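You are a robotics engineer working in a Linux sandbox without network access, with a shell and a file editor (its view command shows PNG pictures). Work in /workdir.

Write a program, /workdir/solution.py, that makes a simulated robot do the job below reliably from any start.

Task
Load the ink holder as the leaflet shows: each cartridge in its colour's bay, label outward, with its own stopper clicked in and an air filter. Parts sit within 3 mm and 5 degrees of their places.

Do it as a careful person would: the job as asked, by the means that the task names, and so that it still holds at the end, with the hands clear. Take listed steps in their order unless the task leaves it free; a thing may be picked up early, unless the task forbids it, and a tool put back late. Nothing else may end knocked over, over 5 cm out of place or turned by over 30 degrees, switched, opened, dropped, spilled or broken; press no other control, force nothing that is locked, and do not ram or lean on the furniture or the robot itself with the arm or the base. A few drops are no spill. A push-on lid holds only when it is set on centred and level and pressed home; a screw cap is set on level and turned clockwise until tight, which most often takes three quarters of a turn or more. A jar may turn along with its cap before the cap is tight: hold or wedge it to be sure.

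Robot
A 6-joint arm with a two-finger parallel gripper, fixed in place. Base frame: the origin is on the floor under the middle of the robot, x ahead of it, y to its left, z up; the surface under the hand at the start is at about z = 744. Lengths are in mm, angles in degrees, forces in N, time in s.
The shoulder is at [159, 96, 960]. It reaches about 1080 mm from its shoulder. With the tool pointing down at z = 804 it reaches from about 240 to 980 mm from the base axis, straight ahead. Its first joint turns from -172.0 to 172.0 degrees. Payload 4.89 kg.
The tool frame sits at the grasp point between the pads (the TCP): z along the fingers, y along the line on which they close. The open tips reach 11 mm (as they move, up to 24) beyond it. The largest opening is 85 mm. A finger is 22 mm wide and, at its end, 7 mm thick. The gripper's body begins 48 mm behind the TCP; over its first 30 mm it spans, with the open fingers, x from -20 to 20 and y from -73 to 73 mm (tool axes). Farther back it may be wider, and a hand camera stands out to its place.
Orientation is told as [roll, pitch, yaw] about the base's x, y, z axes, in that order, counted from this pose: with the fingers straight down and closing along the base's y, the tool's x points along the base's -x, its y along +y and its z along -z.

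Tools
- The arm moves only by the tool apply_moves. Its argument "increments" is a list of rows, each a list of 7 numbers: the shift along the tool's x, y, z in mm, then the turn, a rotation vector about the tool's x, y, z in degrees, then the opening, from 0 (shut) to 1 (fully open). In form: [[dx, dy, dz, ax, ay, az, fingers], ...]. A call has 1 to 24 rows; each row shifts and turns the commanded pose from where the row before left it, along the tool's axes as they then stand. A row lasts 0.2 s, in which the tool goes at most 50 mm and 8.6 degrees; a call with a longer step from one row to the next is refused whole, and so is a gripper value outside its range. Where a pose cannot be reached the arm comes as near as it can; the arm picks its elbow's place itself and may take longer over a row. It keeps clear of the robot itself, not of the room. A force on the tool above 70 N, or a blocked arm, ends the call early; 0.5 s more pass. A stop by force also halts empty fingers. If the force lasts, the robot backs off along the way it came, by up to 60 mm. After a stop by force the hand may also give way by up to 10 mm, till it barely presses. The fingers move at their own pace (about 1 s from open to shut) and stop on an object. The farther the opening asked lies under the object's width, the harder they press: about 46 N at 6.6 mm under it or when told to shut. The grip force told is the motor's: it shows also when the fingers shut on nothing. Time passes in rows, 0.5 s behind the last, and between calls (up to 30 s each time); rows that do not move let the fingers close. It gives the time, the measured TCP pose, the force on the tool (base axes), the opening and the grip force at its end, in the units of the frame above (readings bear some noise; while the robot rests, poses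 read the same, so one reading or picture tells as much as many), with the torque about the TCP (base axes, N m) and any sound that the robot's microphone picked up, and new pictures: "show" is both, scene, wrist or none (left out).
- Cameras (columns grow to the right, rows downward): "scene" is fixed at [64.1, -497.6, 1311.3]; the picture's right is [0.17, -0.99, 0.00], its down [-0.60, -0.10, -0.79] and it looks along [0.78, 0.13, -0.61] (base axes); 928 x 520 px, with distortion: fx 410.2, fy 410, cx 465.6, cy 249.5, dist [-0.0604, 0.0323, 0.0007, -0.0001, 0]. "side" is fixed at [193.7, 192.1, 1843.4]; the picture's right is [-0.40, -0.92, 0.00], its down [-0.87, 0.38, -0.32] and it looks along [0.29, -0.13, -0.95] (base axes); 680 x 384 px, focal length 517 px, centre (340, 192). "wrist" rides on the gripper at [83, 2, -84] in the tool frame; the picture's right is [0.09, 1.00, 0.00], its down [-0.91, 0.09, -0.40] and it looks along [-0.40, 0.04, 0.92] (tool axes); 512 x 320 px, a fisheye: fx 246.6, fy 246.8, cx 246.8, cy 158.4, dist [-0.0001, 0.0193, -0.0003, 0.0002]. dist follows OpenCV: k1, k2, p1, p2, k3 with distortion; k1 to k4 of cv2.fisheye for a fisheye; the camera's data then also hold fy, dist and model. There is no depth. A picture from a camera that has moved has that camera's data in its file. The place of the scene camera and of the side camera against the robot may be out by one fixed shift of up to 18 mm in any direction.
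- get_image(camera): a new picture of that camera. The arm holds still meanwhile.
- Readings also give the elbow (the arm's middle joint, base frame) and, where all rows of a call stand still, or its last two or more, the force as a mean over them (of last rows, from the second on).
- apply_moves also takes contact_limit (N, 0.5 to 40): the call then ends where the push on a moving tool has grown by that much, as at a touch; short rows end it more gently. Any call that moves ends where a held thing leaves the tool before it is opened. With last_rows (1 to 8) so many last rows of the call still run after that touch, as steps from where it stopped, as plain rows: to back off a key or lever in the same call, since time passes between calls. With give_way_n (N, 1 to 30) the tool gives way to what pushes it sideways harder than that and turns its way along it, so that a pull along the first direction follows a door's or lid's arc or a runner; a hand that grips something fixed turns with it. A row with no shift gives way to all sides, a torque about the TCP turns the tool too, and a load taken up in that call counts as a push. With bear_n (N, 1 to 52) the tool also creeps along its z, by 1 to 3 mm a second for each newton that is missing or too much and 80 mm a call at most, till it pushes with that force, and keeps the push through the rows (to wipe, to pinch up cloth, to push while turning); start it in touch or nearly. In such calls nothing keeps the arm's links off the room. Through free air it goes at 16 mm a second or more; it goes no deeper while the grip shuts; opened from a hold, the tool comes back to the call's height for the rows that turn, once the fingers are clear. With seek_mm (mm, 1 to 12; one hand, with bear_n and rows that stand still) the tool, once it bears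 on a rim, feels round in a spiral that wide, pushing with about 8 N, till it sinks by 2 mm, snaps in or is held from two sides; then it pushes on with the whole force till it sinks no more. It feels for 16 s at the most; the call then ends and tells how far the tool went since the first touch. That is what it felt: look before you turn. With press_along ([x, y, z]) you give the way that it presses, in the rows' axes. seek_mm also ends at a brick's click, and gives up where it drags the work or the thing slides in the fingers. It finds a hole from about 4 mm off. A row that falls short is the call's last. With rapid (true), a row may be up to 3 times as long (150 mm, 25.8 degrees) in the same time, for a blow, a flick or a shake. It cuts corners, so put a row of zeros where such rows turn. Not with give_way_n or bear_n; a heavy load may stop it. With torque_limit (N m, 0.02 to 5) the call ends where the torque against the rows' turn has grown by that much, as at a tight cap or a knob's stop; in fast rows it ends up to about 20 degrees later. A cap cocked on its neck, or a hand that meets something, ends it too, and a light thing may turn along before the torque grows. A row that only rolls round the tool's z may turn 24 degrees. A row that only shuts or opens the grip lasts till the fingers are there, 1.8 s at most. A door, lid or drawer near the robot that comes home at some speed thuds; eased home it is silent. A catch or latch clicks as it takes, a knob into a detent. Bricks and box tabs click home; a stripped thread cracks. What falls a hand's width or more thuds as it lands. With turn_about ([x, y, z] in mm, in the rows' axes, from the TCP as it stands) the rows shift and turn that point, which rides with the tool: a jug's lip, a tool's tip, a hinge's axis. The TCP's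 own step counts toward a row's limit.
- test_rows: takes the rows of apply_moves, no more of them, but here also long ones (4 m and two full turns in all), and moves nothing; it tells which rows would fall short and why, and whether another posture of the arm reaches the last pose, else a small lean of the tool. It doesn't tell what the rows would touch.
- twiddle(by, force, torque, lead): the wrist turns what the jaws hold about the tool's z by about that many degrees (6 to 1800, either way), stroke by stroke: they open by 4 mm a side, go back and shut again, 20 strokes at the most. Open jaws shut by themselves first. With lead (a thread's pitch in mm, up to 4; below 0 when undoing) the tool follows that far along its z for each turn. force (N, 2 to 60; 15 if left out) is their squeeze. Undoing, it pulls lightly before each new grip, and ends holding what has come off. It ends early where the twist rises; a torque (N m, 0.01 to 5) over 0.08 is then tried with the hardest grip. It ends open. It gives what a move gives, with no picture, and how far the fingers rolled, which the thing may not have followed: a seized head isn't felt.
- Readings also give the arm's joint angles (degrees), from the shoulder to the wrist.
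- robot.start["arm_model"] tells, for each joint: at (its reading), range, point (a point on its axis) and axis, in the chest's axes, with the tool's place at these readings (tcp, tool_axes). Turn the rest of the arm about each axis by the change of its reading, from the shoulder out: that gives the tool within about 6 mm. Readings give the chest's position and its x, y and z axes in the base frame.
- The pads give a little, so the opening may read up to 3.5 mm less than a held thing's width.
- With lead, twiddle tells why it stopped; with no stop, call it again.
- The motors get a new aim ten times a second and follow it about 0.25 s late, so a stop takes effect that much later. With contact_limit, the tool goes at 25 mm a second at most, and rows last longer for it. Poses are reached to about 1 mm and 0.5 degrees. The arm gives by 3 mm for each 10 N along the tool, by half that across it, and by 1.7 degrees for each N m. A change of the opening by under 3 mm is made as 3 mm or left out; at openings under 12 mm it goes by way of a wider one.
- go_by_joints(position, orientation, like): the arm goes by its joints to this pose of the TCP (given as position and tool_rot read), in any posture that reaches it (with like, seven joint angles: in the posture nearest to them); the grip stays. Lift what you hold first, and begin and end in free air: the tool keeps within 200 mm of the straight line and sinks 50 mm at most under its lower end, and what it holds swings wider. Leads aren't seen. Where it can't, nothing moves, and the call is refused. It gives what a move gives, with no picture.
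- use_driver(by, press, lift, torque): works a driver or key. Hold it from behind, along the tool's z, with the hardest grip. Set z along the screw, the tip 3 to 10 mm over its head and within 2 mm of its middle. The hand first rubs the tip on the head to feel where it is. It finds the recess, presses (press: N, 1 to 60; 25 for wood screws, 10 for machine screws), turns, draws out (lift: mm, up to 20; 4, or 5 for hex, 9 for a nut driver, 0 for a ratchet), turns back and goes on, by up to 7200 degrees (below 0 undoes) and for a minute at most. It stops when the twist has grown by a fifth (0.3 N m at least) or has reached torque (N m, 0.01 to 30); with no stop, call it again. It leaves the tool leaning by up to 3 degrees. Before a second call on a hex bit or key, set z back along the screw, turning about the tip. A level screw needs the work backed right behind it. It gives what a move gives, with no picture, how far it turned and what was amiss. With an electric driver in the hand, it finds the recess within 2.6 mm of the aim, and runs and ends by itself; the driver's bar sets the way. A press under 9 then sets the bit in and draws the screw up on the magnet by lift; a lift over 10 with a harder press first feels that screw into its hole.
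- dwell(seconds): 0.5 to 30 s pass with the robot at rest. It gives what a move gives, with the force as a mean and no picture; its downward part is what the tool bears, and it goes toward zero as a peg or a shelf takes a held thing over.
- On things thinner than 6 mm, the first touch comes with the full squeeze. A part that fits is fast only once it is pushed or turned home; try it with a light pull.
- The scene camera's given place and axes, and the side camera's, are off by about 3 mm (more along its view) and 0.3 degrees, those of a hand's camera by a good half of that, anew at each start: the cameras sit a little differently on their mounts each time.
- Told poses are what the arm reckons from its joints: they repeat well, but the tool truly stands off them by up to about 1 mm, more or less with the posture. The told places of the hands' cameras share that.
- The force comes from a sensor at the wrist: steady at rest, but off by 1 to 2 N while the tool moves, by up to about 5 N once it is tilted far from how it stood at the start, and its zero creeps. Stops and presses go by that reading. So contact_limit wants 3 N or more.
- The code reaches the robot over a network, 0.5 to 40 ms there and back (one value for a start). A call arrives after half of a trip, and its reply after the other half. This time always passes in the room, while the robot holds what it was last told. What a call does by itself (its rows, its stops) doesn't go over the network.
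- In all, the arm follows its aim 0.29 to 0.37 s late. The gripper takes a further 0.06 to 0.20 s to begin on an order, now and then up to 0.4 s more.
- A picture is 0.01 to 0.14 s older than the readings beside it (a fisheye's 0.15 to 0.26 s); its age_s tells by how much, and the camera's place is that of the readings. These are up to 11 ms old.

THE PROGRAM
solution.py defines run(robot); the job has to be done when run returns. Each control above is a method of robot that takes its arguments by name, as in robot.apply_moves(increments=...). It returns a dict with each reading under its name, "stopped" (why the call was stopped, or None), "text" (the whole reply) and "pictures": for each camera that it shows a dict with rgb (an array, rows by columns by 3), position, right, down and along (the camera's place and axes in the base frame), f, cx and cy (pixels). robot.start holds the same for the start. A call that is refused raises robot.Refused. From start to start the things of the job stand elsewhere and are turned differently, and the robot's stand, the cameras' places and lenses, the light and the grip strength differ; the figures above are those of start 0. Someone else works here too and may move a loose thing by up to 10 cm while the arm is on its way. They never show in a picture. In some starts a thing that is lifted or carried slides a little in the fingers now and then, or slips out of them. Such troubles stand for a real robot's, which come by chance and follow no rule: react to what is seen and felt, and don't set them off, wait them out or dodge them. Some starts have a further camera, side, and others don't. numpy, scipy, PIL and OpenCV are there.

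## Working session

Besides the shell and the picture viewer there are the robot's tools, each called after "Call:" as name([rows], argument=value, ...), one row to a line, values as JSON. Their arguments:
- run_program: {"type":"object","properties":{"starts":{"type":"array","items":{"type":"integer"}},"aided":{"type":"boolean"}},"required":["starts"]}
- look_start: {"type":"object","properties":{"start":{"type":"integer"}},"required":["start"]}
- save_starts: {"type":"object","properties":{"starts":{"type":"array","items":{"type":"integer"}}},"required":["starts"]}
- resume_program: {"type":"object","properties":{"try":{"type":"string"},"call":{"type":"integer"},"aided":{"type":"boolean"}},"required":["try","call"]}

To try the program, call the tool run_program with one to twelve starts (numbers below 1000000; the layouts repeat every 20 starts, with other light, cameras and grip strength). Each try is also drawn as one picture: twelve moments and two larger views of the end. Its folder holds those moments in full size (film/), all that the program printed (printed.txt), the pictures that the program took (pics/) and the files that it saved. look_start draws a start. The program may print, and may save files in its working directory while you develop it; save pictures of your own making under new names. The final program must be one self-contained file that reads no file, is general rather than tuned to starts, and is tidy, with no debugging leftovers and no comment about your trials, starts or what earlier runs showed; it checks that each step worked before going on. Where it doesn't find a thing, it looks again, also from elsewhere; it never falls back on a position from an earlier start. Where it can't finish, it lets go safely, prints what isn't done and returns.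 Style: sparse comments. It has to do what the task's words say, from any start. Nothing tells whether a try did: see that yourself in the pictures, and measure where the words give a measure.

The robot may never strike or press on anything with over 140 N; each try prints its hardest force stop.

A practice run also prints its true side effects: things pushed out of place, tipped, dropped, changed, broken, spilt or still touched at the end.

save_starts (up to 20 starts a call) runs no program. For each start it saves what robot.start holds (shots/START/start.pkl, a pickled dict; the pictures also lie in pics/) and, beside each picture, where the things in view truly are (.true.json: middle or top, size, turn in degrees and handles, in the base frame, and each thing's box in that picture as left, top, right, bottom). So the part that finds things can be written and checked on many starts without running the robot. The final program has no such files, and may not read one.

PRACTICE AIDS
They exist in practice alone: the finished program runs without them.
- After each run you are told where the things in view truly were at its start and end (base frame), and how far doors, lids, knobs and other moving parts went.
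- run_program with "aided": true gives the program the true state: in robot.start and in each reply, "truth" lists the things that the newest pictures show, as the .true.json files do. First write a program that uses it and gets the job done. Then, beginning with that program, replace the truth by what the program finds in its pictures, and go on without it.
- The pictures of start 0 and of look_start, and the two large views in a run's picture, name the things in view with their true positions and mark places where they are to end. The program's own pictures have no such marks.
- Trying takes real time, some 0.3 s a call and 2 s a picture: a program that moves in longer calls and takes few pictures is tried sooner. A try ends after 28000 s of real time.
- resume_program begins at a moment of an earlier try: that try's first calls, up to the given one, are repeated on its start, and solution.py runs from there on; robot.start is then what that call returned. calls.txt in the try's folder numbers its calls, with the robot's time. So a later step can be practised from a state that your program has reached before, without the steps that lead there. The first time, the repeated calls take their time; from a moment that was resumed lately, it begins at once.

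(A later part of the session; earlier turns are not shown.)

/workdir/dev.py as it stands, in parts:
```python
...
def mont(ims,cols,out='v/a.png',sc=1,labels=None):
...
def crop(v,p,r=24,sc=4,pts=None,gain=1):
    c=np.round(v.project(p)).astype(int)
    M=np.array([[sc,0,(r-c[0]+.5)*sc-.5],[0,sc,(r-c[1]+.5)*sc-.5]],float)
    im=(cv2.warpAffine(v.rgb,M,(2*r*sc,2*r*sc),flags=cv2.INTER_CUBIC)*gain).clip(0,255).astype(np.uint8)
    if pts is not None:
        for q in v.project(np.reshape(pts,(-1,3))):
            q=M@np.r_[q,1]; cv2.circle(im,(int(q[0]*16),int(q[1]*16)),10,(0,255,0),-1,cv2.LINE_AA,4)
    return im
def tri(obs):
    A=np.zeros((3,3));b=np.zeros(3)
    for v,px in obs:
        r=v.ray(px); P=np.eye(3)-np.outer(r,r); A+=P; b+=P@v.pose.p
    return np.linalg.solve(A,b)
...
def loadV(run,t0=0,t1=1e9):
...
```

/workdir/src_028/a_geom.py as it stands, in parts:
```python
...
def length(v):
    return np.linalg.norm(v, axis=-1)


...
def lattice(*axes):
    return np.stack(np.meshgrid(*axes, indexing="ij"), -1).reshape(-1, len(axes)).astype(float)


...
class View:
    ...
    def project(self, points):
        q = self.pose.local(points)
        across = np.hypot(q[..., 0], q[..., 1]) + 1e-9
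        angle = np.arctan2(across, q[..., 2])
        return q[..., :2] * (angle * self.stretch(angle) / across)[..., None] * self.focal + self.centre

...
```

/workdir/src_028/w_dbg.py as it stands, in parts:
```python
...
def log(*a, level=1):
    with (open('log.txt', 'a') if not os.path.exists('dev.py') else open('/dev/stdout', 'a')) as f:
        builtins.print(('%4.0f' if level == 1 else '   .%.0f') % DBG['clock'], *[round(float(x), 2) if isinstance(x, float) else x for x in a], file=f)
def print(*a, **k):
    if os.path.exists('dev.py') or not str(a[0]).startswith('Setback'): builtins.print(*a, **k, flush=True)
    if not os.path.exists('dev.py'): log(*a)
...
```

```bash
cd /workdir && cat src/m_job.py && cat dev.py && ls runs/030_start411 && ls runs/030_start411/film
```

```text
def place_of(kind, colour, cartridge=None):
    top = cartridge.pose if cartridge else Pose([BAY_X, BAY_Y[COLOURS.index(colour)], SEATED_Z])
    return top.p if kind == "cartridge" else top([PORT_X[kind], 0, SHAPES[kind].half])


class Job:
    def __init__(self, robot):
        self.arm = Arm(robot)
        self.room = Room(self.arm)
        self.planner = Planner(self.room)
        self.hand = Hand(self.arm, self.room)
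        self.scout = Scout(self.hand)
        self.fitted = {kind: {} for kind in STEPS}

    def lacking(self, kind):
        return [colour for colour in COLOURS if colour not in self.fitted[kind]]

    def work(self):
        self.scout.find_holder()
        self.attempt(self.scout.search)
        for part in [thing for thing in self.room.things if thing.kind != "cartridge"]:
            self.attempt(self.fetch_out, part)
        self.attempt(self.clear_bays)
        for kind in (*STEPS, "filter"):
            self.fit_all(kind)
            if self.lacking("cartridge"):
                return

    def attempt(self, step, *arguments):
        try:
            step(*arguments)
            return True
        except Setback as setback:
            print(f"Setback: {setback}.")
            self.free_hand()
            return False

    def free_hand(self):
        """Sets down what is still held, on a free spot or else right below."""
        for way in (self.set_aside, self.set_aside, self.hand.put_down_here):
            if self.hand.held:
                with contextlib.suppress(Setback):
                    way()

    def set_aside(self):
        tool = self.planner.setting(self.hand.held, self.hand.grasp)
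        if tool is None:
            raise Setback("there is no room to set it down")
        self.hand.put_down(tool)

    def clear_bays(self):
        for y in self.scout.odd_bays():
            self.attempt(self.clear_bay, y)

    def clear_bay(self, y):
        while self.hand.fish(y):
            tool = self.arm.tool
            stray = Thing("filter", along_axis(tool([0, 0, tip_reach(self.arm.width) - 8]), tool.R[:, 0]))
            self.hand.held, self.hand.grasp = stray, Grasp(stray, tool.R, stray.pose.p, 0, 8, False)
            self.set_aside()
            self.scout.inspect(stray)

    def hemmed_in(self, part):
        """Whether the hand cannot take a part straight to its port once the steps before it are done."""
        earlier = [Thing(kind, Pose(place_of(kind, colour)))
                   for kind in STEPS[:STEPS.index(part.kind)] for colour in COLOURS]
        self.room.things += earlier
        grasp = self.planner.grasp_to_insert(part, place_of(part.kind, part.colour or COLOURS[2]))
        del self.room.things[-len(earlier):]
        return grasp is None

    def fetch_out(self, part):
        if self.hemmed_in(part) and self.scout.inspect(part) and self.hemmed_in(part):
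            self.shift(part)

    def next_thing(self, kind):
        """The loose thing whose turn it is; cartridges go in the leaflet's order."""
        wanted = {"cartridge": self.lacking(kind)[:1], "filter": [None], "stopper": self.lacking(kind)}[kind]
        loose = [thing for thing in self.room.things
                 if thing.kind == kind and not thing.done and thing.colour in wanted and thing.tries < 4]
        return min(loose, default=None, key=lambda thing: (
            thing.tries // 3, wanted.index(thing.colour), length(thing.pose.p - self.arm.tool.p)))

    def fit_all(self, kind):
        searches = 0
        while self.lacking(kind):
            thing, lacking = self.next_thing(kind), len(self.lacking(kind))
            if thing:
                self.attempt(self.advance, thing)
                searches *= len(self.lacking(kind)) == lacking
            elif searches < 5:
                searches += 1
                self.attempt(self.scout.search)
            else:
                return

    def advance(self, thing):
        """Puts a thing in its place, or else where it can be gripped better."""
        kind = thing.kind
        thing.tries += 1
        there = self.scout.inspect(thing)
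        colour = self.lacking(kind)[0] if kind == "filter" else thing.colour
        if not there or thing.kind != kind or colour is None:
            return
        goal = place_of(kind, colour, self.fitted["cartridge"].get(colour))
        if not thing.sits_at(goal):
            grasp = self.planner.grasp_to_insert(thing, goal)
            if grasp is None:
                return self.shift(thing)
            self.take(thing, grasp)
            (self.seat if kind == "cartridge" else self.plug)(thing, goal)
        if kind != "cartridge":
            self.press_home(thing, goal)
        thing.done, self.fitted[kind][colour] = True, thing
        log('DONE', kind, colour) #DBG

    def take(self, thing, grasp):
        try:
            self.hand.take(thing, grasp)
        except Setback:
            self.planner.failed.append(grasp.tool)
            raise

    def shift(self, thing):
        grasp = self.planner.grasp_to_shift(thing)
        if grasp:
            self.take(thing, grasp)
            self.set_aside()
        else:
            tool, way = self.planner.dragging(thing)
            self.hand.drag(tool, way)
            thing.pose = thing.pose.shifted(way)

    def bring(self, thing, goal, depth):
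        """Carries the held thing to just above its opening. Gives the tool's pose with the thing in place."""
        def insertion():
            tool = self.planner.insertion(thing, self.hand.grasp, goal)
            if tool is None:
                raise Setback("it lies badly in the fingers")
            return tool
        self.hand.go_over(insertion().shifted((depth + 6) * UP))
        self.scout.check_grip()
        tool = insertion()
        self.hand.lower(tool.shifted((depth + 4) * UP), 0)
        return tool

    def seat(self, cartridge, goal):
        depth = HOLDER[2] - BAY_FLOOR
        tool = self.bring(cartridge, goal, depth)
        self.hand.feel_in(tool, depth)
        left = self.hand.lower(self.arm.aim.at_height(tool.p[2] - 3), limit=10) - 3
        log('  seat left %.1f' % left, self.arm.force) #DBG
        if left > 11:
            self.set_aside()
            self.clear_bay(goal[1])
            raise Setback("the cartridge did not reach its bay's floor")
        self.hand.let_go(6)
        cartridge.pose = Pose(goal)
        if not self.scout.inspect(cartridge, 1) or not cartridge.sits_at(goal):
            raise Setback("the cartridge does not sit right")

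    def plug(self, part, goal):
        arm, hand, shape = self.arm, self.hand, SHAPES[part.kind]
        tool = self.bring(part, goal, shape.stem)
        entry = min(hand.grasp.overhang(part, tool.R), shape.stem)
        arm.heard.clear()
        bottom = tool.shifted((shape.stem - entry) * UP)
        hand.feel_in(bottom, entry)
        hand.lower(arm.aim.at_height(bottom.p[2] - 3), 15, limit=12 if part.kind == "filter" else 4)
        log('  plug left %.1f' % (arm.tool.p[2] - bottom.p[2]), arm.force, swing_and_yaw(tool.R)[1]) #DBG
        hand.let_go(7)
        part.pose = Pose(goal)

    def press_home(self, part, goal):
        arm, hand = self.arm, self.hand
        top = Pose(goal + (SHAPES[part.kind].top + tip_reach(0)) * UP, tool_axes(0))
        hand.go_over(top)
        arm.jaws(0)
        left = hand.lower(top.shifted(-2 * UP), 10) - 2
        if part.kind == "stopper":
            pressed = left < 4 and hand.push(60, 4, lambda: any("snap" in line for line in arm.heard))
        else:
            pressed = left < 11 and hand.push(40, max(left, 0) + 4)
        height = arm.tool.p[2] - top.p[2]
        log('  press touch %.1f end %.1f' % (left, height), arm.force, arm.heard) #DBG
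        arm.move(arm.aim.shifted(40 * UP), step=15)
        if not (pressed and -3.5 < height < 2):
            raise Setback(f"the {part.kind} did not go home")

    def withdraw(self):
        self.free_hand()
        self.arm.move(self.arm.aim.shifted(60 * UP))
        if self.scout.surveys:
            self.hand.go_over(self.room.within_reach(Pose([-40, 0, 320], tool_axes(0))))
            self.hand.set_jaws(FULL_OPENING)


def run(robot):
    job = Job(robot)
    for step in (job.work, job.withdraw):
        try:
            step()
        except (Setback, robot.Refused) as trouble:
            print(f"Gave up: {trouble}.")
    dbg_end(job) #DBG
    undone = [f"{kind} for {', '.join(job.lacking(kind))}" for kind in STEPS if job.lacking(kind)]
    print(f"Not done: {'; '.join(undone)}." if undone else "The holder is loaded.")
import glob,pickle,time,sys
for f in sorted(glob.glob('/workdir/src/[a-w]_*.py')): exec(compile(open(f).read(),f,'exec'))
def loadD(path):
    out=[]
    for d in pickle.load(open(path,'rb')):
        v=View(d['pic'],Pose(*d['tool']),Pose(*d['mount']),d['w']); v.tag=d['tag']; v.truth=d['truth']; v.mount=Pose(*d['mount']); out.append(v)
    return out
def mont(ims,cols,out='v/a.png',sc=1,labels=None):
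    ims=[np.ascontiguousarray(np.clip(i,0,255).astype(np.uint8)) for i in ims]
    ims=[i if i.ndim==3 else np.dstack([i]*3) for i in ims]
    if sc!=1: ims=[cv2.resize(i,None,fx=sc,fy=sc,interpolation=cv2.INTER_CUBIC if sc>1 else cv2.INTER_AREA) for i in ims]
    for k,i in enumerate(ims): cv2.putText(i,str(labels[k] if labels else k),(3,12),0,.45,(0,255,0),1)
    H=max(i.shape[0] for i in ims);W=max(i.shape[1] for i in ims)
    ims=[np.pad(i,((0,H-i.shape[0]),(0,W-i.shape[1]),(0,0))) for i in ims]
    while len(ims)%cols: ims.append(ims[0]*0)
    cv2.imwrite(out,np.vstack([np.hstack(ims[i:i+cols]) for i in range(0,len(ims),cols)])[:,:,::-1])
np.set_printoptions(precision=2,suppress=True,linewidth=200)
def loadS(s):
    c=pickle.load(open('/workdir/data/cal.pkl','rb'))[s]; H=Pose(*c[:2]); M=Pose(*c[2:]); V=[]
    for d in pickle.load(open(f'/workdir/data/D{s}.pkl','rb')):
        v=View(d['pic'],H.inverse()@Pose(*d['tool']),M,d['w']); v.tag=d['tag']; v.truth=d['truth']; V.append(v)
    T=[dict(t,centre=H.local(t['centre']),yaw=t['yaw']-heading(H.R[:,0])) for t in V[0].truth]
    return V,T,H
def draw(v,pts,sc=2,col=(0,255,0),im=None):
    if im is None: im=cv2.resize(v.rgb,None,fx=sc,fy=sc,interpolation=cv2.INTER_CUBIC).clip(0,255).astype(np.uint8)
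    for p in v.project(np.reshape(pts,(-1,3))):
        if np.abs(p).max()<2000: cv2.circle(im,tuple(int(round(c*16)) for c in (p+.5)*sc-.5),12,col,-1,cv2.LINE_AA,4)
    return im
def boxpts(lo,hi,sp=8):
    o=[]
    for k in range(3):
        ax=[[lo[i],hi[i]] for i in range(3)]; ax[k]=np.linspace(lo[k],hi[k],int((hi[k]-lo[k])/sp)+2); o.append(lattice(*ax))
    return np.concatenate(o)
def crop(v,p,r=24,sc=4,pts=None,gain=1):
    c=np.round(v.project(p)).astype(int)
    M=np.array([[sc,0,(r-c[0]+.5)*sc-.5],[0,sc,(r-c[1]+.5)*sc-.5]],float)
    im=(cv2.warpAffine(v.rgb,M,(2*r*sc,2*r*sc),flags=cv2.INTER_CUBIC)*gain).clip(0,255).astype(np.uint8)
    if pts is not None:
        for q in v.project(np.reshape(pts,(-1,3))):
            q=M@np.r_[q,1]; cv2.circle(im,(int(q[0]*16),int(q[1]*16)),10,(0,255,0),-1,cv2.LINE_AA,4)
    return im
def tri(obs):
    A=np.zeros((3,3));b=np.zeros(3)
    for v,px in obs:
        r=v.ray(px); P=np.eye(3)-np.outer(r,r); A+=P; b+=P@v.pose.p
    return np.linalg.solve(A,b)
def showfit(P,kind,m,a,gain=1,r=56,sc=1.25):
    im=cv2.resize((P.rgb*gain).clip(0,255).astype(np.uint8),None,fx=sc,fy=sc,interpolation=cv2.INTER_CUBIC)
    c,p,n=P.contour(SHAPES[kind],m[None],a[None])
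    for q in (P.pixels(c+p)[0]+.5)*sc-.5: cv2.circle(im,(int(q[0]*16),int(q[1]*16)),8,(0,255,0),-1,cv2.LINE_AA,4)
    k=int((P.HALF-r)*sc); return im[k:-k,k:-k]
def groups(s):
    V=loadD(f'/workdir/data/C{s}.pkl'); G={}
    for v in V:
        if v.tag[0]=='part': G.setdefault(v.tag[1],[]).append(v)
    return V,list(G.values())
CS=[100,111,115,101,102,103,105,106,108,110,112,113,117,120,135]
def loadV(run,t0=0,t1=1e9):
    import os
    d=f'/workdir/runs/{run}'; out=[]
    files=sorted(glob.glob(d+'/pics/*_wrist.png'),key=lambda f:int(os.path.basename(f).split('_')[0]))
    L=pickle.load(open(d+'/V.pkl','rb')); files=files[len(files)-len(L):] if len(files)>=len(L) else None
    for k,e in enumerate(L):
        if not t0<=e['clock']<=t1: continue
        f=files[k] if files else d+'/pics/%03d_wrist.png'%e['call']
        if not os.path.exists(f): continue
        v=View(dict(e['pic'],rgb=cv2.imread(f)[:,:,::-1]),Pose(*e['tool']),Pose(*e['mount']),e['w']); v.clock=e['clock']; v.call=e['call']; v.truth=e['truth']; v.mount=Pose(*e['mount']); v.base=Pose(*e['base']); v.file=f; out.append(v)
    return out
def loadF(run,k0=0,k1=None):
    "views of a final-build run (no V.pkl), in the holder frame"
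    import os,json
    files=sorted(glob.glob(f'/workdir/runs/{run}/pics/*_wrist.png'),key=lambda f:int(os.path.basename(f).split('_')[0]))[1:]
    def cam(f):
        j=json.load(open(f[:-3]+'json')); return dict(j,rgb=cv2.imread(f)[:,:,::-1]),Pose(j['position'],Rotation.from_matrix(np.array([j['right'],j['down'],j['along']]).T).as_matrix())
    M=Pose([560,0,1120],tool_axes(0)).inverse()@cam(files[0])[1]
    def view(f,H,mount):
        p,c=cam(f); v=View(p,H.inverse()@c@M.inverse(),mount,85); v.file=f; v.mount=mount; v.H=H; return v
    V=[view(f,Pose(),M) for f in files[:7]]
    H,M2,_=fit_holder(V[1:],spot_holder(V[0],744+HOLDER[2])[1],M)
    return [view(f,H,M2) for f in files[k0:k1]]
V.pkl
calls.txt
film
film.png
log.txt
pics
printed.txt
solution.py
00_0s.png
01_56s.png
02_175s.png
03_273s.png
04_542s.png
05_835s.png
06_1145s.png
07_1410s.png
08_1961s.png
09_2439s.png
10_3179s.png
11_3538s.png
```

```bash
cd /workdir && export OMP_NUM_THREADS=1 && cat > q.py <<'E'
from dev import *
V=loadV('030_start411',140,160)+loadV('030_start411',1845,1900)
print([v.clock for v in V])
p=np.array([160.5,-81.5,7])
mont([crop(v,p,r=80,sc=3,gain=1.3) for v in V[:6]],3)
E
python q.py
```

```text
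[142.6, 156.6, 1858.3, 1863.3, 1891.6, 1896.7]
```

View /workdir/v/a.png

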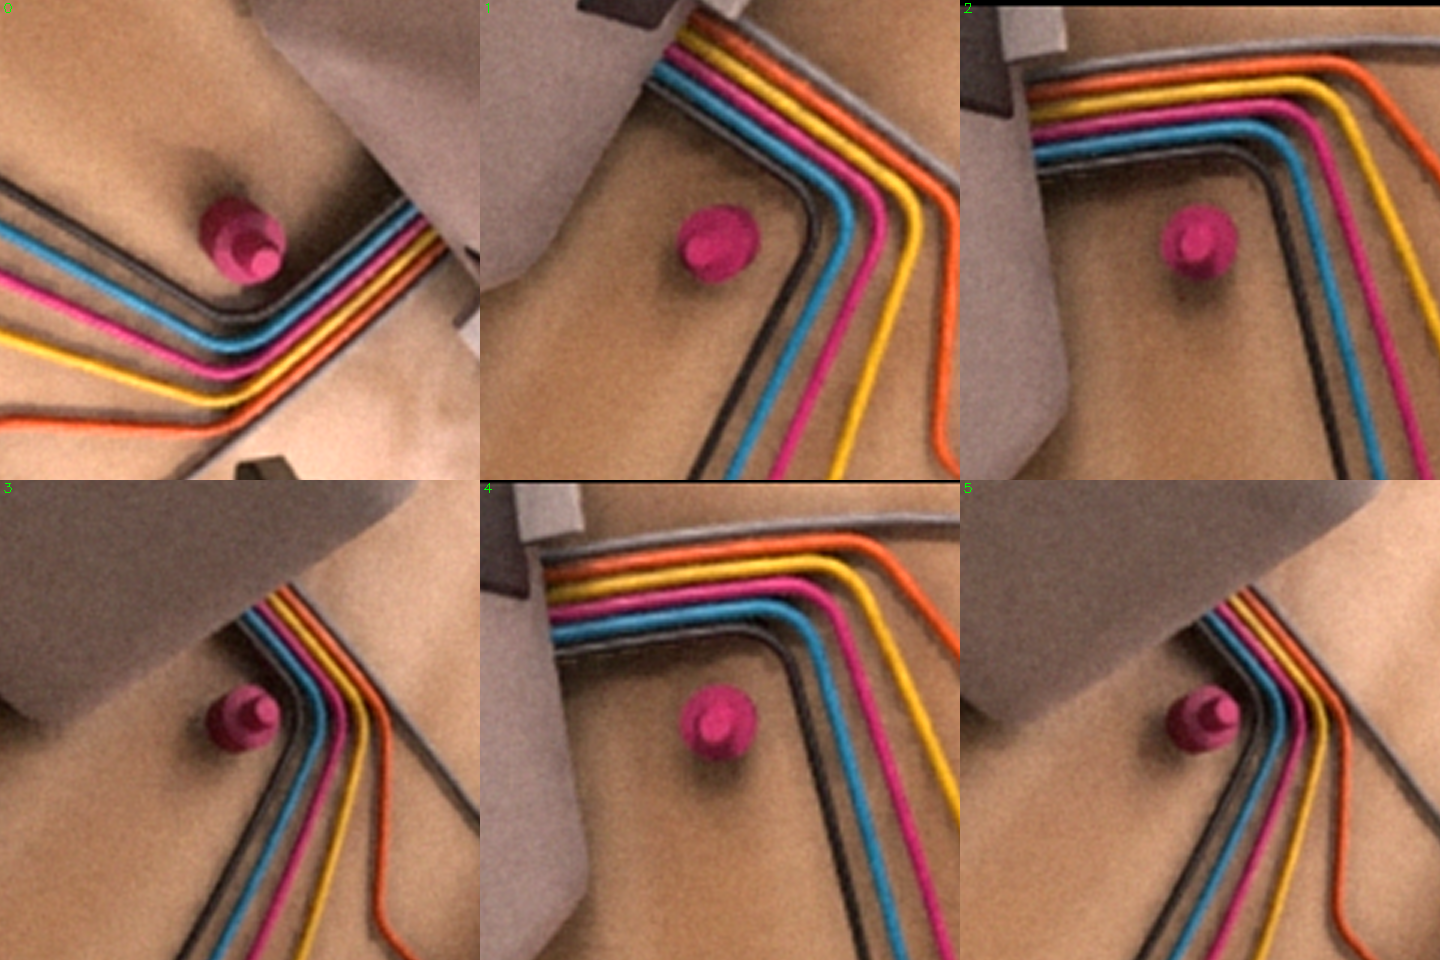

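```bash
cd /workdir && export OMP_NUM_THREADS=1 && cat > q.py <<'E'
from dev import *
V=loadV('030_start411',140,160)+loadV('030_start411',1845,1900)
p=np.array([160.5,-81.5,7])
def px(k,x,y):
    v=V[k]; c=np.round(v.project(p)); x-=480*(k%3); y-=480*(k//3)
    return v,np.array([(x+.5)/3-.5-80+c[0],(y+.5)/3-.5-80+c[1]])
print('cyan at printer',tri([px(0,412,207),px(1,657,70),px(2,1036,153),px(3,250,610)]))
print('yellow at printer',tri([px(0,437,232),px(1,678,37),px(2,1031,113),px(3,272,594)]))
print('cyan bend',tri([px(0,232,347),px(1,845,215),px(2,1275,135),px(3,322,700)]))
print('black bend',tri([px(0,232,318),px(1,812,212),px(2,1255,162),px(3,297,705)]))
print('yellow bend',tri([px(0,228,402),px(1,910,222),px(2,1325,95),px(3,377,692)]))
print('orange bend',tri([px(0,220,427),px(1,948,205),px(2,1345,68),px(3,395,680)]))
E
python q.py; cat src/b_arm.py; grep -n "def tip_reach" -A28 src/*.py | head -60
```

```text
cyan at printer [ 185.24 -101.23   19.96]
yellow at printer [ 184.51 -108.28   22.33]
cyan bend [ 143.34 -101.42    4.17]
black bend [148.2  -96.81   2.37]
yellow bend [ 133.41 -108.96   10.  ]
orange bend [ 128.95 -115.37    8.  ]


FULL_OPENING = 85.0


def tip_reach(opening):
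    """How far the fingertips stand beyond the TCP at this opening."""
    return float(np.sqrt(57.5 ** 2 - (opening / 2 - 5.5) ** 2) - 33.0)


def tool_axes(yaw, lean=0.0):
    """Fingers down and the camera behind them, as seen along yaw; lean swings the tips ahead."""
    return turn("z", yaw) @ turn("y", -lean) @ DOWNWARD


def swing_and_yaw(R):
    across = np.cross(-UP, R[:, 2])
    swing = unit(across) * angle_between(-UP, R[:, 2])
    return swing, heading(-from_rotvec(-swing) @ R[:, 0])


def finger_boxes(opening):
    """Corners (low, high) of boxes round the fingers' parts, in the tool frame."""
    tip, half = tip_reach(opening), opening / 2
    one = np.array([
        [[-11, half, tip - 37.5], [11, half + 7, tip]],
        [[-8, half + 7, tip - 38], [8, half + 14.2, tip - 5.6]],
        [[-15, half, tip - 60], [15, half + 14, tip - 35]],
        [[-14, half + 14, tip - 60], [14, min(half + 42, 74), tip - 40]],
        [[-20, min(half, 8), -92], [20, min(half + 20, 50), tip - 54]],
        [[-14, 30, -92], [14, 74, -45]],
    ])
    return np.concatenate([one, np.sort(one * [1, -1, 1], axis=1)])


class Kinematics:
    def __init__(self, start, base):
        model = start["arm_model"]
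        self.chest = chest = base @ Pose(start["chest position"], np.array(start["chest axes"]).T)
        self.used = [i for i, axis in enumerate(model["axis"]) if length(axis) > 0.5]
        self.at = np.array(model["at"])[self.used]
        self.limits = np.array(model["range"])[self.used]
        self.points = chest(np.array(model["point"])[self.used])
        self.axes = unit(np.array(model["axis"])[self.used]) @ chest.R.T
        self.tool = chest @ Pose(model["tcp"], np.array(model["tool_axes"]).T)

    def forward(self, joints):
        frame, points, axes = Pose(), [], []
        for point, axis, change in zip(self.points, self.axes, joints - self.at):
            points.append(frame(point))
            axes.append(frame.R @ axis)
            R = from_rotvec(axis * change)
            frame = frame @ Pose(point - R @ point, R)
        return frame @ self.tool, np.array(points), np.array(axes)

    def bearing(self, point):
        """The first joint's angle with the tool pointing down at this point."""
        def aim(p):
            offset = (p - self.points[0])[:2]
            return heading(offset) - np.degrees(np.arcsin(min(1.0, 127.0 / length(offset))))
        return self.at[0] + aim(point) - aim(self.tool.p)

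    def within_limits(self, joints, margin):
        low, high = self.limits.T
        return np.all((joints > low + margin) & (joints < high - margin)) and joints[2] > 14

    def meets_body(self, joints, forearm):
        """Whether the forearm's end comes too near the robot's base or its stand, or the hand too near the forearm."""
        x, y, z = self.chest.local(forearm)
        at_base = length((forearm - self.points[0])[:2]) < 160 and z < 90
        return at_base or (x < 250 and abs(y) < 275 and z < -75) or abs(joints[4]) > 142

    def solve(self, pose, strict=True):
        """Joint angles for a pose in the starting posture, or None if it is out of reach."""
        bearing = self.bearing(pose([0, 0, -240]))
        joints = np.array([bearing, 20, 100, 120, 90, wrap(bearing - swing_and_yaw(pose.R)[1])])
        for _ in range(25):
            tool, points, axes = self.forward(joints)
            error = np.r_[(pose.p - tool.p) / 300, np.radians(to_rotvec(pose.R @ tool.R.T))]
            if length(error) < 1e-3:
                joints[-1] = wrap(joints[-1])
                if strict and self.meets_body(joints, points[3]):
                    return None
                return joints if self.within_limits(joints, 3 if strict else -5) else None
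            J = np.vstack([np.cross(axes, tool.p - points).T / 300, axes.T])
            step = np.degrees(np.linalg.solve(J.T @ J + 1e-4 * np.eye(6), J.T @ error))
            joints = joints + step * min(1.0, 25 / np.abs(step).max())
        return None


class Arm:
    """Moves in absolute poses and keeps track of the pose that the robot was last told."""

    def __init__(self, robot):
        self.robot = robot
        self.base, self.heard, self.unreached = Pose(), [], []
        self.kinematics = Kinematics(robot.start, self.base)
        self.note(robot.start)
        self.aim, self.trust = self.tool, 1
        self.asked = FULL_OPENING
        picture = robot.start["pictures"]["wrist"]
        axes = np.array([picture["right"], picture["down"], picture["along"]]).T
        self.mount = self.tool.inverse() @ Pose(picture["position"], Rotation.from_matrix(axes).as_matrix())

    def work_in(self, frame):
        """From now on poses are given in this frame."""
        self.base, self.aim = frame.inverse() @ self.base, frame.inverse() @ self.aim
        self.kinematics = Kinematics(self.robot.start, self.base)
        self.note(self.reply)

    def note(self, reply):
        self.reply = reply
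        self.heard += [line for line in reply["text"].splitlines() if line.startswith("heard")]
        dbg_note(self, reply) #DBG
        self.tool = self.base @ Pose(reply["position"], turn("xyz", reply["tool_rot"]) @ DOWNWARD)
        self.width = reply["gripper_width"]
        self.force = self.base.R @ reply.get("mean force", reply["contact_force"])
        self.moment = self.base.R @ reply["moment"]

    def send(self, poses, **options):
        """Runs through the poses, one a row where a row can go that far. False if it was stopped on the way."""
        poses, goal = list(poses), poses[-1]
        while poses:
            rows, aims = [], [self.aim]
            while poses and len(rows) < 24:
                step = aims[-1].inverse() @ poses[0]
                parts = int(max(length(step.p) / 49.5, length(to_rotvec(step.R)) / 8.5)) + 1
                shift, spin = step.p / parts, to_rotvec(step.R) / parts
                rows.append([float(v) for v in (*shift, *spin, self.asked / FULL_OPENING)])
                aims.append(poses.pop(0) if parts == 1 else aims[-1] @ Pose(shift, from_rotvec(spin)))
            self.note(self.robot.apply_moves(increments=rows, **options))
            short = re.search(r"out of reach.*?row (\d+)", self.reply["text"])
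            last = min(int(short.group(1)), len(rows)) if short else len(rows)
            poses = aims[last + 1:] + poses
            self.reckon(aims[last], anew=self.reply["stopped"] or short or "bear_n" in options)
            if self.reply["stopped"]:
                return False
            if short and not self.aim.is_near(aims[last], 8 if poses else 3, 3):
                self.unreached.append(goal)
                raise Setback("the arm cannot get there")
        return True

    def reckon(self, told, anew):
        """Blends the pose that was told with the one that is read, allowing for how the arm gives under a force."""
        self.trust = min(self.trust + 1, 6) if self.tool.is_near(told, 3, 1.5) and not anew else 1
        give = self.tool.R @ (self.force @ self.tool.R * [0.15, 0.15, 0.3])
        measured = self.tool.p - (give if length(self.force) > 6 else 0)
        self.aim = Pose(told.p + (measured - told.p) / self.trust,
                        from_rotvec(to_rotvec(self.tool.R @ told.R.T) / self.trust) @ told.R)

    def between(self, a, b, step, by_joints=False):
        """Poses along a straight line; by_joints makes a wide turn go the way round that the joints allow."""
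        spin = to_rotvec(b.R @ a.R.T)
        u, v = (self.kinematics.solve(pose, strict=False) if by_joints else None for pose in (a, b))
        direct = u is None or v is None or (length(spin) < 15 and abs(v[-1] - u[-1]) < 180)
        count = int(max(length(b.p - a.p) / step, length(spin) / 8)) + 1
        while True:
            poses = [Pose(a.p + t * (b.p - a.p),
                          from_rotvec(t * spin) @ a.R if direct else self.kinematics.forward(u + t * (v - u))[0].R)
                     for t in np.linspace(0, 1, count + 1)]
            if all(length(to_rotvec(p.R.T @ q.R)) < 8.2 for p, q in zip(poses, poses[1:])):
                return poses[1:]
            count += 1

    def move(self, *targets, step=40.0, **options):
        poses = [pose for a, b in zip((self.aim, *targets), targets) for pose in self.between(a, b, step)]
        return self.send(poses + poses[-1:], **options)

    def downward(self):
        return [float(v) for v in -self.aim.R[2]]

    def rest(self):
        """Holds still for a moment and gives the force."""
        self.send([self.aim] * 2)
        return self.force

    def jaws(self, opening):
        self.asked = float(np.clip(opening, 0, FULL_OPENING))
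        self.send([self.aim] * 3)
        return self.width

    def look(self):
        self.send([self.aim] * 2, show="wrist")
        dbg_view(self) #DBG
        return View(self.reply["pictures"]["wrist"], self.tool, self.mount, self.width)
src/b_arm.py:6:def tip_reach(opening):
src/b_arm.py-7-    """How far the fingertips stand beyond the TCP at this opening."""
src/b_arm.py-8-    return float(np.sqrt(57.5 ** 2 - (opening / 2 - 5.5) ** 2) - 33.0)
src/b_arm.py-9-
src/b_arm.py-10-
src/b_arm.py-11-def tool_axes(yaw, lean=0.0):
src/b_arm.py-12-    """Fingers down and the camera behind them, as seen along yaw; lean swings the tips ahead."""
src/b_arm.py-13-    return turn("z", yaw) @ turn("y", -lean) @ DOWNWARD
src/b_arm.py-14-
src/b_arm.py-15-
src/b_arm.py-16-def swing_and_yaw(R):
src/b_arm.py-17-    across = np.cross(-UP, R[:, 2])
src/b_arm.py-18-    swing = unit(across) * angle_between(-UP, R[:, 2])
src/b_arm.py-19-    return swing, heading(-from_rotvec(-swing) @ R[:, 0])
src/b_arm.py-20-
src/b_arm.py-21-
src/b_arm.py-22-def finger_boxes(opening):
src/b_arm.py-23-    """Corners (low, high) of boxes round the fingers' parts, in the tool frame."""
src/b_arm.py-24-    tip, half = tip_reach(opening), opening / 2
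src/b_arm.py-25-    one = np.array([
src/b_arm.py-26-        [[-11, half, tip - 37.5], [11, half + 7, tip]],
src/b_arm.py-27-        [[-8, half + 7, tip - 38], [8, half + 14.2, tip - 5.6]],
src/b_arm.py-28-        [[-15, half, tip - 60], [15, half + 14, tip - 35]],
src/b_arm.py-29-        [[-14, half + 14, tip - 60], [14, min(half + 42, 74), tip - 40]],
src/b_arm.py-30-        [[-20, min(half, 8), -92], [20, min(half + 20, 50), tip - 54]],
src/b_arm.py-31-        [[-14, 30, -92], [14, 74, -45]],
src/b_arm.py-32-    ])
src/b_arm.py-33-    return np.concatenate([one, np.sort(one * [1, -1, 1], axis=1)])
src/b_arm.py-34-
```

```bash
cd /workdir && export OMP_NUM_THREADS=1 && cat > q.py <<'E'
from dev import *
p=np.array([165,-108,10.])
ims=[];lab=[]
for s in (411,400,420,421,424,425,426,429):
    V=loadV(f'030_start{s}',0,400)
    def sc(v):
        d=v.pose.p-p; q=v.project(p)
        if not(60<q[0]<450 and 50<q[1]<230) or v.pose.p[0]>170: return 1e9
        return length(d)-1.5*abs(d[1])
    v=min(V,key=sc)
    pts=np.concatenate([np.linspace([142,y,3],[194,y,25],12) for y in (-97,-119)]+[np.linspace([194,-60,0],[194,-125,0],12)])
    ims.append(crop(v,p,r=45,sc=4,gain=1.3,pts=pts)); lab.append(f'{s} {np.round(v.pose.p)}')
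mont(ims,4,labels=lab)
E
python q.py
```

```text
(no output)
```

View /workdir/v/a.png

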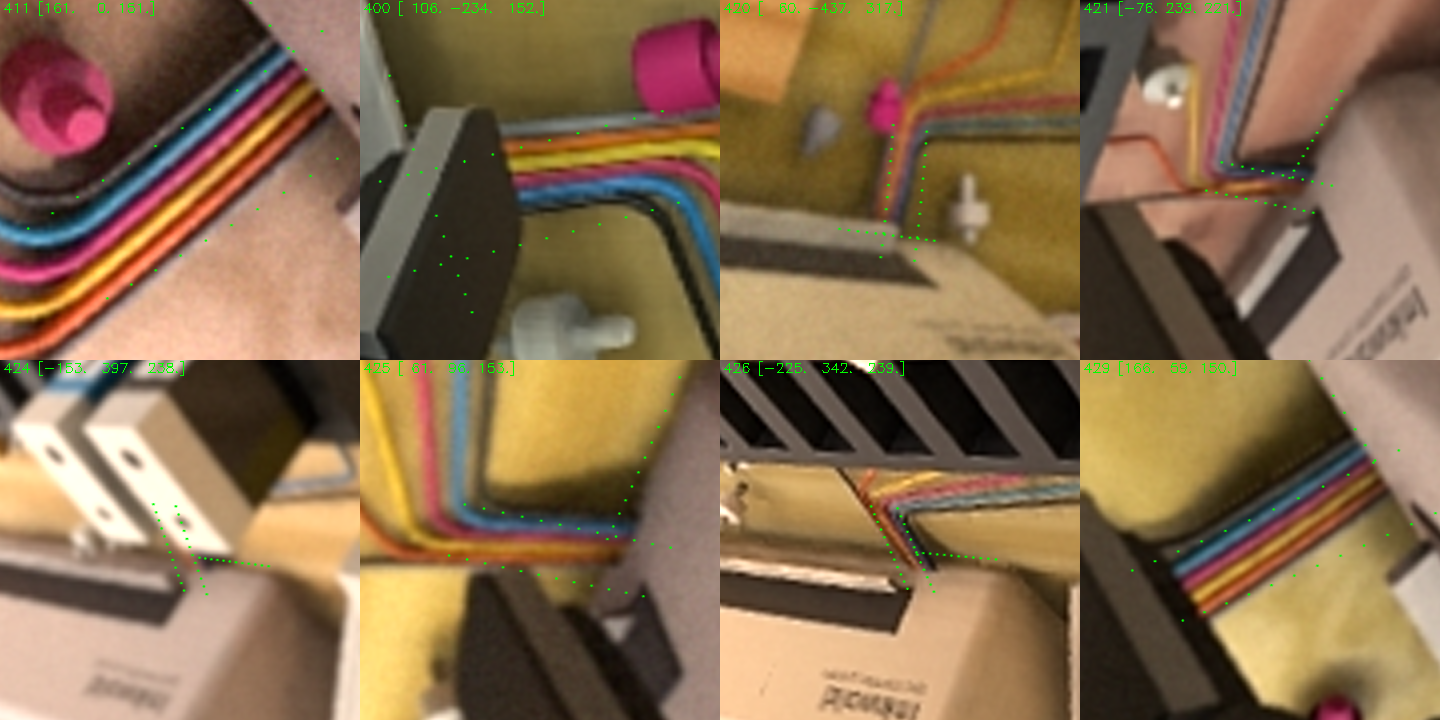

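```bash
cd /workdir && export OMP_NUM_THREADS=1 && cat > q.py <<'E'
from dev import *
p=np.array([165,-108,10.])
for s,t1 in ((411,2000),(429,3000),(420,3000),(400,3000)):
    V=[v for v in loadV(f'030_start{s}',0,t1) if length(v.pose.p-p)<260 and v.pose.p[0]<185 and 20<v.project(p)[0]<490 and 20<v.project(p)[1]<300]
    print(s,len(V))
    for name,f in (('cyan',lambda c:np.log(c[...,2]+8)-np.log(c[...,0]+8)),('mag',lambda c:np.log(c[...,0]+8)+np.log(c[...,2]+8)-2*np.log(c[...,1]+8))):
        out=[]
        for x in range(146,192,6):
            P=lattice([x],np.arange(-120,-90,.25),np.arange(0,30,.25)); S=0
            for v in V:
                q=v.project(P); S=S+ndimage.map_coordinates(f(v.rgb.astype(float)),[q[:,1],q[:,0]],order=1)
            out.append(P[np.argmax(S)])
        print(' ',name,' '.join('%d:%.1f/%.1f'%tuple(o) for o in out))
E
python q.py; cat src/k_eyes.py
```

```text
411 18
  cyan 146:-102.2/3.0 152:-103.2/4.0 158:-103.0/6.2 164:-103.0/7.0 170:-103.2/8.0 176:-103.0/9.5 182:-103.2/11.2 188:-103.5/12.2
  mag 146:-107.0/3.8 152:-107.2/5.2 158:-107.2/6.2 164:-107.0/7.8 170:-107.2/8.5 176:-107.0/10.2 182:-107.2/10.8 188:-107.2/12.2
429 17
  cyan 146:-101.8/2.8 152:-103.2/4.8 158:-103.2/5.8 164:-103.2/7.0 170:-103.2/8.0 176:-103.2/9.2 182:-103.2/10.5 188:-103.5/11.5
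  mag 146:-107.2/4.0 152:-107.2/5.2 158:-107.2/6.2 164:-107.2/7.5 170:-107.5/8.8 176:-107.5/9.8 182:-107.5/10.8 188:-107.5/12.0
420 11
  cyan 146:-102.0/3.2 152:-103.0/5.0 158:-103.0/6.0 164:-103.2/7.2 170:-103.2/8.8 176:-103.0/9.2 182:-103.5/11.2 188:-103.5/11.5
  mag 146:-107.0/4.0 152:-107.2/5.5 158:-107.2/6.0 164:-107.2/7.2 170:-107.5/8.5 176:-107.5/9.8 182:-107.5/10.8 188:-107.8/11.0
400 12
  cyan 146:-101.2/3.2 152:-102.5/4.8 158:-103.0/5.2 164:-102.8/6.5 170:-102.8/8.0 176:-102.8/8.8 182:-103.0/10.0 188:-103.0/11.2
  mag 146:-106.8/3.8 152:-106.5/5.0 158:-106.8/6.2 164:-106.8/7.2 170:-107.0/8.0 176:-107.0/9.0 182:-107.2/9.8 188:-107.2/11.0


class Scout:
    """Finds the holder and the loose things with the hand's camera, and keeps the room's list of them."""

    def __init__(self, hand):
        self.hand, self.arm, self.room = hand, hand.arm, hand.room
        self.surveys, self.white, self.empty_places = 0, None, []

    def find_holder(self):
        arm = self.arm
        for x, y in ((560, 0), (500, -120), (620, 120), (460, 60), (660, -80)):
            arm.move(Pose([x, y, 1120], tool_axes(0)))
            score, holder = spot_holder(arm.look(), 744 + HOLDER[2])
            if score < 0.62:
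                continue
            views = []
            for ahead, yaw, lean in ((-10, 0, 0), (-60, 0, 25), (20, 0, -20), (0, 90, 0), (0, -90, 0), (0, -150, 0)):
                tool = holder @ Pose([ahead, 0, 172], tool_axes(yaw, lean))
                arm.move(*arm.between(arm.aim, tool, 39, by_joints=True))
                views.append(arm.look())
            holder, mount, share = fit_holder(views, holder, arm.mount)
            log('holder', score, share, holder.p) #DBG
            if share > 0.4:
                arm.mount = mount
                arm.work_in(holder)
                return
        raise Setback("the holder was not found")

    def survey(self):
        """Pictures of the whole bench, each time from other places."""
        ahead, aside = ((0, 0), (-25, 70), (15, -40), (-50, 35))[self.surveys % 4]
        self.surveys += 1
        views = []
        out, back = range(-440, 441, 146), range(400, -501, -150)
        for x, lean, ys in ((-170, -10, out), (-15, -10, back), (135, 0, out)):
            for y in ys:
                tool = self.room.within_reach(Pose([x + ahead, min(y + aside, 470), 230], tool_axes(0, lean)))
                views += [self.hand.look_from(tool)] if tool else []
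        return views

    def search(self):
        views, room = self.survey(), self.room
        room.things = [thing for thing in room.things if thing.done]
        if self.white is None:
            room.fixed = fixtures() + find_furnishings(views)
        self.note_cartridges(views)
        self.note_fallen(views)
        self.note_parts(views)
        log('search', [(t.kind[0], t.colour, *np.round(t.pose.p).astype(int).tolist(), round(t.tilt)) for t in room.things if not t.done]) #DBG

    def count(self, kind):
        return sum(thing.kind == kind for thing in self.room.things)

    def note_cartridges(self, views):
        room, found = self.room, []
        for floor in (0, BAY_FLOOR, BOARD[2], HOLDER[2]):
            for pose in find_tops(views, *BENCH, floor + CARTRIDGE[2]) if self.count("cartridge") < 6 else []:
                middle = pose([[0, 0, -CARTRIDGE[2] / 2]])
                feet = pose(lattice([-22, 0, 22], [-9, 9], [-CARTRIDGE[2] / 2]))
                if clearance(middle, room.boxes()) > 10 and abs(floor_under(feet, room.fixed).max() - floor) < 6:
                    found.append(Thing("cartridge", pose))
                    room.things.append(found[-1])
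        if self.white is None and found:
            tops = [(view, thing.pose(lattice([-4, 0, 4], [-8, 0, 8], [0]))) for thing in found for view in views]
            self.white = np.median([tone_at(view, top) for view, top in tops if view.shows(view.project(top)).all()], 0)
        for thing in found:
            thing.tone = body_tone(views, thing.pose, room.boxes(thing))
            if thing.tone is None or np.diff(np.sort(colour_gaps(thing.tone)))[0] < 0.35:
                thing.tone = body_tone(views + self.side_views(thing), thing.pose, room.boxes(thing))
                log('sides', thing.pose.p, thing.tone is not None and colour_gaps(thing.tone) * 10) #DBG
        self.name_colours("cartridge")

    def side_views(self, cartridge):
        boxes, middle, views = self.room.boxes(cartridge), cartridge.middle, []
        for side in (0, 90, -90):
            eyes = [middle + cartridge.pose.R @ turn("yz", [slant, side + aside]) @ UP * distance
                    for slant, aside, distance in lattice([48, 41], [0, 20, -20], [260, 330])]
            tool = self.room.viewpoint(middle, [eye for eye in eyes if not hidden(eye, middle, boxes)])
            views += [self.hand.look_from(tool)] if tool else []
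        return views

    def note_fallen(self, views):
        room = self.room
        known = [thing.colour for thing in room.things if thing.kind == "cartridge"]
        missing = [k for k, colour in enumerate(COLOURS) if colour not in known]
        if len(known) >= 6 or self.white is None:
            return
        boxes, fits = room.boxes(), []
        where_lost = [tool.at_height(50) for tool in self.hand.losses[-1:]]
        for near in (*where_lost, *spot_fallen(views, missing, self.white, boxes)):
            nearest = nearest_views(views, near.p + 20 * UP, 20, 5, boxes)
            if len(nearest) > 1:
                score, pose, tone = fit_fallen(nearest, near, boxes)
                log('fallen?', near.p, '%.2f' % score, pose.p, pose.R[:, 2], tone) #DBG
                if tone is None:
                    tone = self.part_tone(nearest, pose(-75 * UP))
                fits.append((score - 0.2 * colour_gaps(tone)[missing].min(), Thing("cartridge", pose, tone)))
        for score, thing in best_first(fits):
            if score > 0.25 and self.count("cartridge") < 6 and clearance(thing.middle[None], room.boxes()) > 8:
                room.things.append(thing)
        self.name_colours("cartridge")

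    def note_parts(self, views):
        room, boxes, fits = self.room, self.room.boxes(), []
        for place in spot_parts(views, boxes)[:20 + 15 * min(self.surveys, 4)]:
            nearest = nearest_views(views, place, 14, 5, boxes)
            if nearest:
                score, *fit = fit_resting(nearest, place, floor_under(place, boxes), boxes)
                fits.append((score - 0.12 / len(nearest) ** 2, *fit, nearest))
        log('fits', ' '.join('%s%.0f' % (f[1][0], 100 * f[0]) for f in sorted(fits, key=lambda fit: -fit[0])[:20])) #DBG
        for score, kind, middle, axis, nearest in best_first(fits):
            apart = all(length(middle - thing.pose.p) > 13 for thing in room.things)
            doubtful = self.count(kind) >= 6 or any(length(middle - place) < 10 for place in self.empty_places)
            if apart and score > (0.53 if doubtful else max(0.34, 0.48 - 0.04 * self.surveys)):
                room.things.append(Thing(kind, along_axis(middle, axis), self.part_tone(nearest, middle)))
        self.name_colours("stopper")

    def part_tone(self, views, middle):
        tone = np.median([tone_at(view, middle + lattice(*[[-3, 0, 3]] * 3)) for view in views], 0)
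        return None if self.white is None else tone - self.white

    def name_colours(self, kind):
        """Shares out the wanted colours among the loose things of a kind, except where one could be mistaken."""
        things = [thing for thing in self.room.things if thing.kind == kind]
        placed = [thing.colour for thing in things if thing.done]
        wanted = [k for k, colour in enumerate(COLOURS) if colour not in placed]
        loose = [thing for thing in things if not thing.done and thing.tone is not None]
        for thing in loose:
            thing.colour = None
        gaps = colour_gaps(np.reshape([thing.tone for thing in loose], (-1, 3)))[:, wanted]
        rows, columns = linear_sum_assignment(np.minimum(gaps, 1.2))
        doubt = 0.6 if kind == "cartridge" and len(things) == 6 else 0.35
        for row, column in zip(rows, columns):
            unfound = np.delete(gaps[row], columns)
            if gaps[row, column] < min(1.2, gaps[row].min() + doubt, *(unfound - 0.3)):
                loose[row].colour = COLOURS[wanted[column]]

    def views_of(self, thing, place, count, earlier=()):
        views = list(earlier)
        for _ in range(count):
            tool = self.room.vantage(place, thing, views)
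            if tool is None:
                raise Setback("there is no room to look at it")
            views.append(self.hand.look_from(tool))
        return views

    def inspect(self, thing, count=2):
        """Measures a thing from near by. It is struck off the list if it is not there."""
        there = self.inspect_cartridge(thing, count) if thing.kind == "cartridge" else self.inspect_part(thing)
        if not there:
            self.room.things.remove(thing)
            self.empty_places.append(thing.pose.p)
        self.name_colours("stopper")
        dbg_error(self.arm, thing, there) #DBG
        return there

    def inspect_cartridge(self, thing, count):
        place, boxes, views = thing.pose.p, self.room.boxes(thing), []
        for more in (count, 1) if thing.tilt < 3 else ():
            views = self.views_of(thing, place, more, views)
            for top in find_tops(views, place - 50, place + 50, place[2]):
                if length(top.p - place) < 12:
                    thing.pose = top
                    return True
        views = views or self.views_of(thing, thing.middle + 15 * UP, 3)
        score, pose, tone = fit_fallen(views, Pose(thing.middle, thing.pose.R), boxes)
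        log('  fallen %.2f' % score, pose.p - place, tone) #DBG
        if score < 0.38 or (tone is not None and colour_gaps(tone)[COLOURS.index(thing.colour)] > 0.9):
            return False
        thing.pose = pose
        return True

    def inspect_part(self, thing):
        place, boxes, views = thing.pose.p, self.room.boxes(thing), []
        for count, enough in ((2, 0.62), (1, 0.52), (1, 0.44)):
            views = self.views_of(thing, place, count, views)
            score, kind, middle, axis = fit_resting(views, place, floor_under(place, boxes), boxes)
            log('  fit', kind, '%.2f' % score, middle - place, level=2) #DBG
            apart = all(length(middle - other.pose.p) > 11 for other in self.room.things if other is not thing)
            if score > enough and apart:
                thing.kind, thing.pose, thing.tone = kind, along_axis(middle, axis), self.part_tone(views, middle)
                return True
        return False

    def odd_bays(self):
        """The bays that do not look empty."""
        views, R = [], tool_axes(0, -10)
        for y in BAY_Y:
            tools = (Pose([BAY_X, y, z] - R @ self.arm.mount.p, R) for z in range(170, 400, 10))
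            views.append(self.hand.look_from(next(
                tool for tool in tools if clearance(tool(self.room.hand(FULL_OPENING)), self.room.boxes()) > 12)))
        log('bays', bay_oddness(views)) #DBG
        return BAY_Y[bay_oddness(views) > 0.16]

    def check_grip(self):
        """Measures the held thing anew in the fingers; it may have slid."""
        thing, grasp, view = self.hand.held, self.hand.grasp, self.arm.look()
        self.hand.check(True)
        expected = view.tool @ grasp.in_hand
        if thing.kind == "cartridge":
            closing, edges = np.abs(grasp.in_hand.R[1]), cartridge_edges(expected.local(view.pose.p))
            play = np.r_[9 - 8.7 * closing, 0.1 + 9 * closing]
            pose, share = max((fit_edges([view], expected.shifted(-slid * UP), *edges, (8, 4, 2, 2), play)
                               for slid in (0, 6, 12, 18)), key=lambda fit: fit[1])
        else:
            along = unit(np.cross(view.tool.R[:, 1], expected.p - view.pose.p))
            shifts = np.arange(-8, 8, 0.2)
            met, _ = Patch(view, expected.p).match(SHAPES[thing.kind], expected.p + np.outer(shifts, along),
                                                   np.tile(expected.R[:, 2], (len(shifts), 1)), False)
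            share, shift = met.max(), shifts[(met - 0.01 * abs(shifts)).argmax()]
            pose = expected.shifted(view.tool.R[:, 2] * shift / (along @ view.tool.R[:, 2]) * (abs(shift) > 1))
        seen = view.tool.inverse() @ pose
        log('  grip %.2f' % share, seen.p - grasp.in_hand.p, to_rotvec(seen.R @ grasp.in_hand.R.T), self.arm.width, 'true', dbg_inhand(self.arm, thing, expected)) #DBG
        unrecognised = thing.kind == "cartridge" and share < 0.45
        if unrecognised or (abs(grasp.lean_for()) > 30 and length(seen.p - grasp.in_hand.p) > 3.5):
            raise Setback("it has slid in the fingers")
        grasp.in_hand = seen
```

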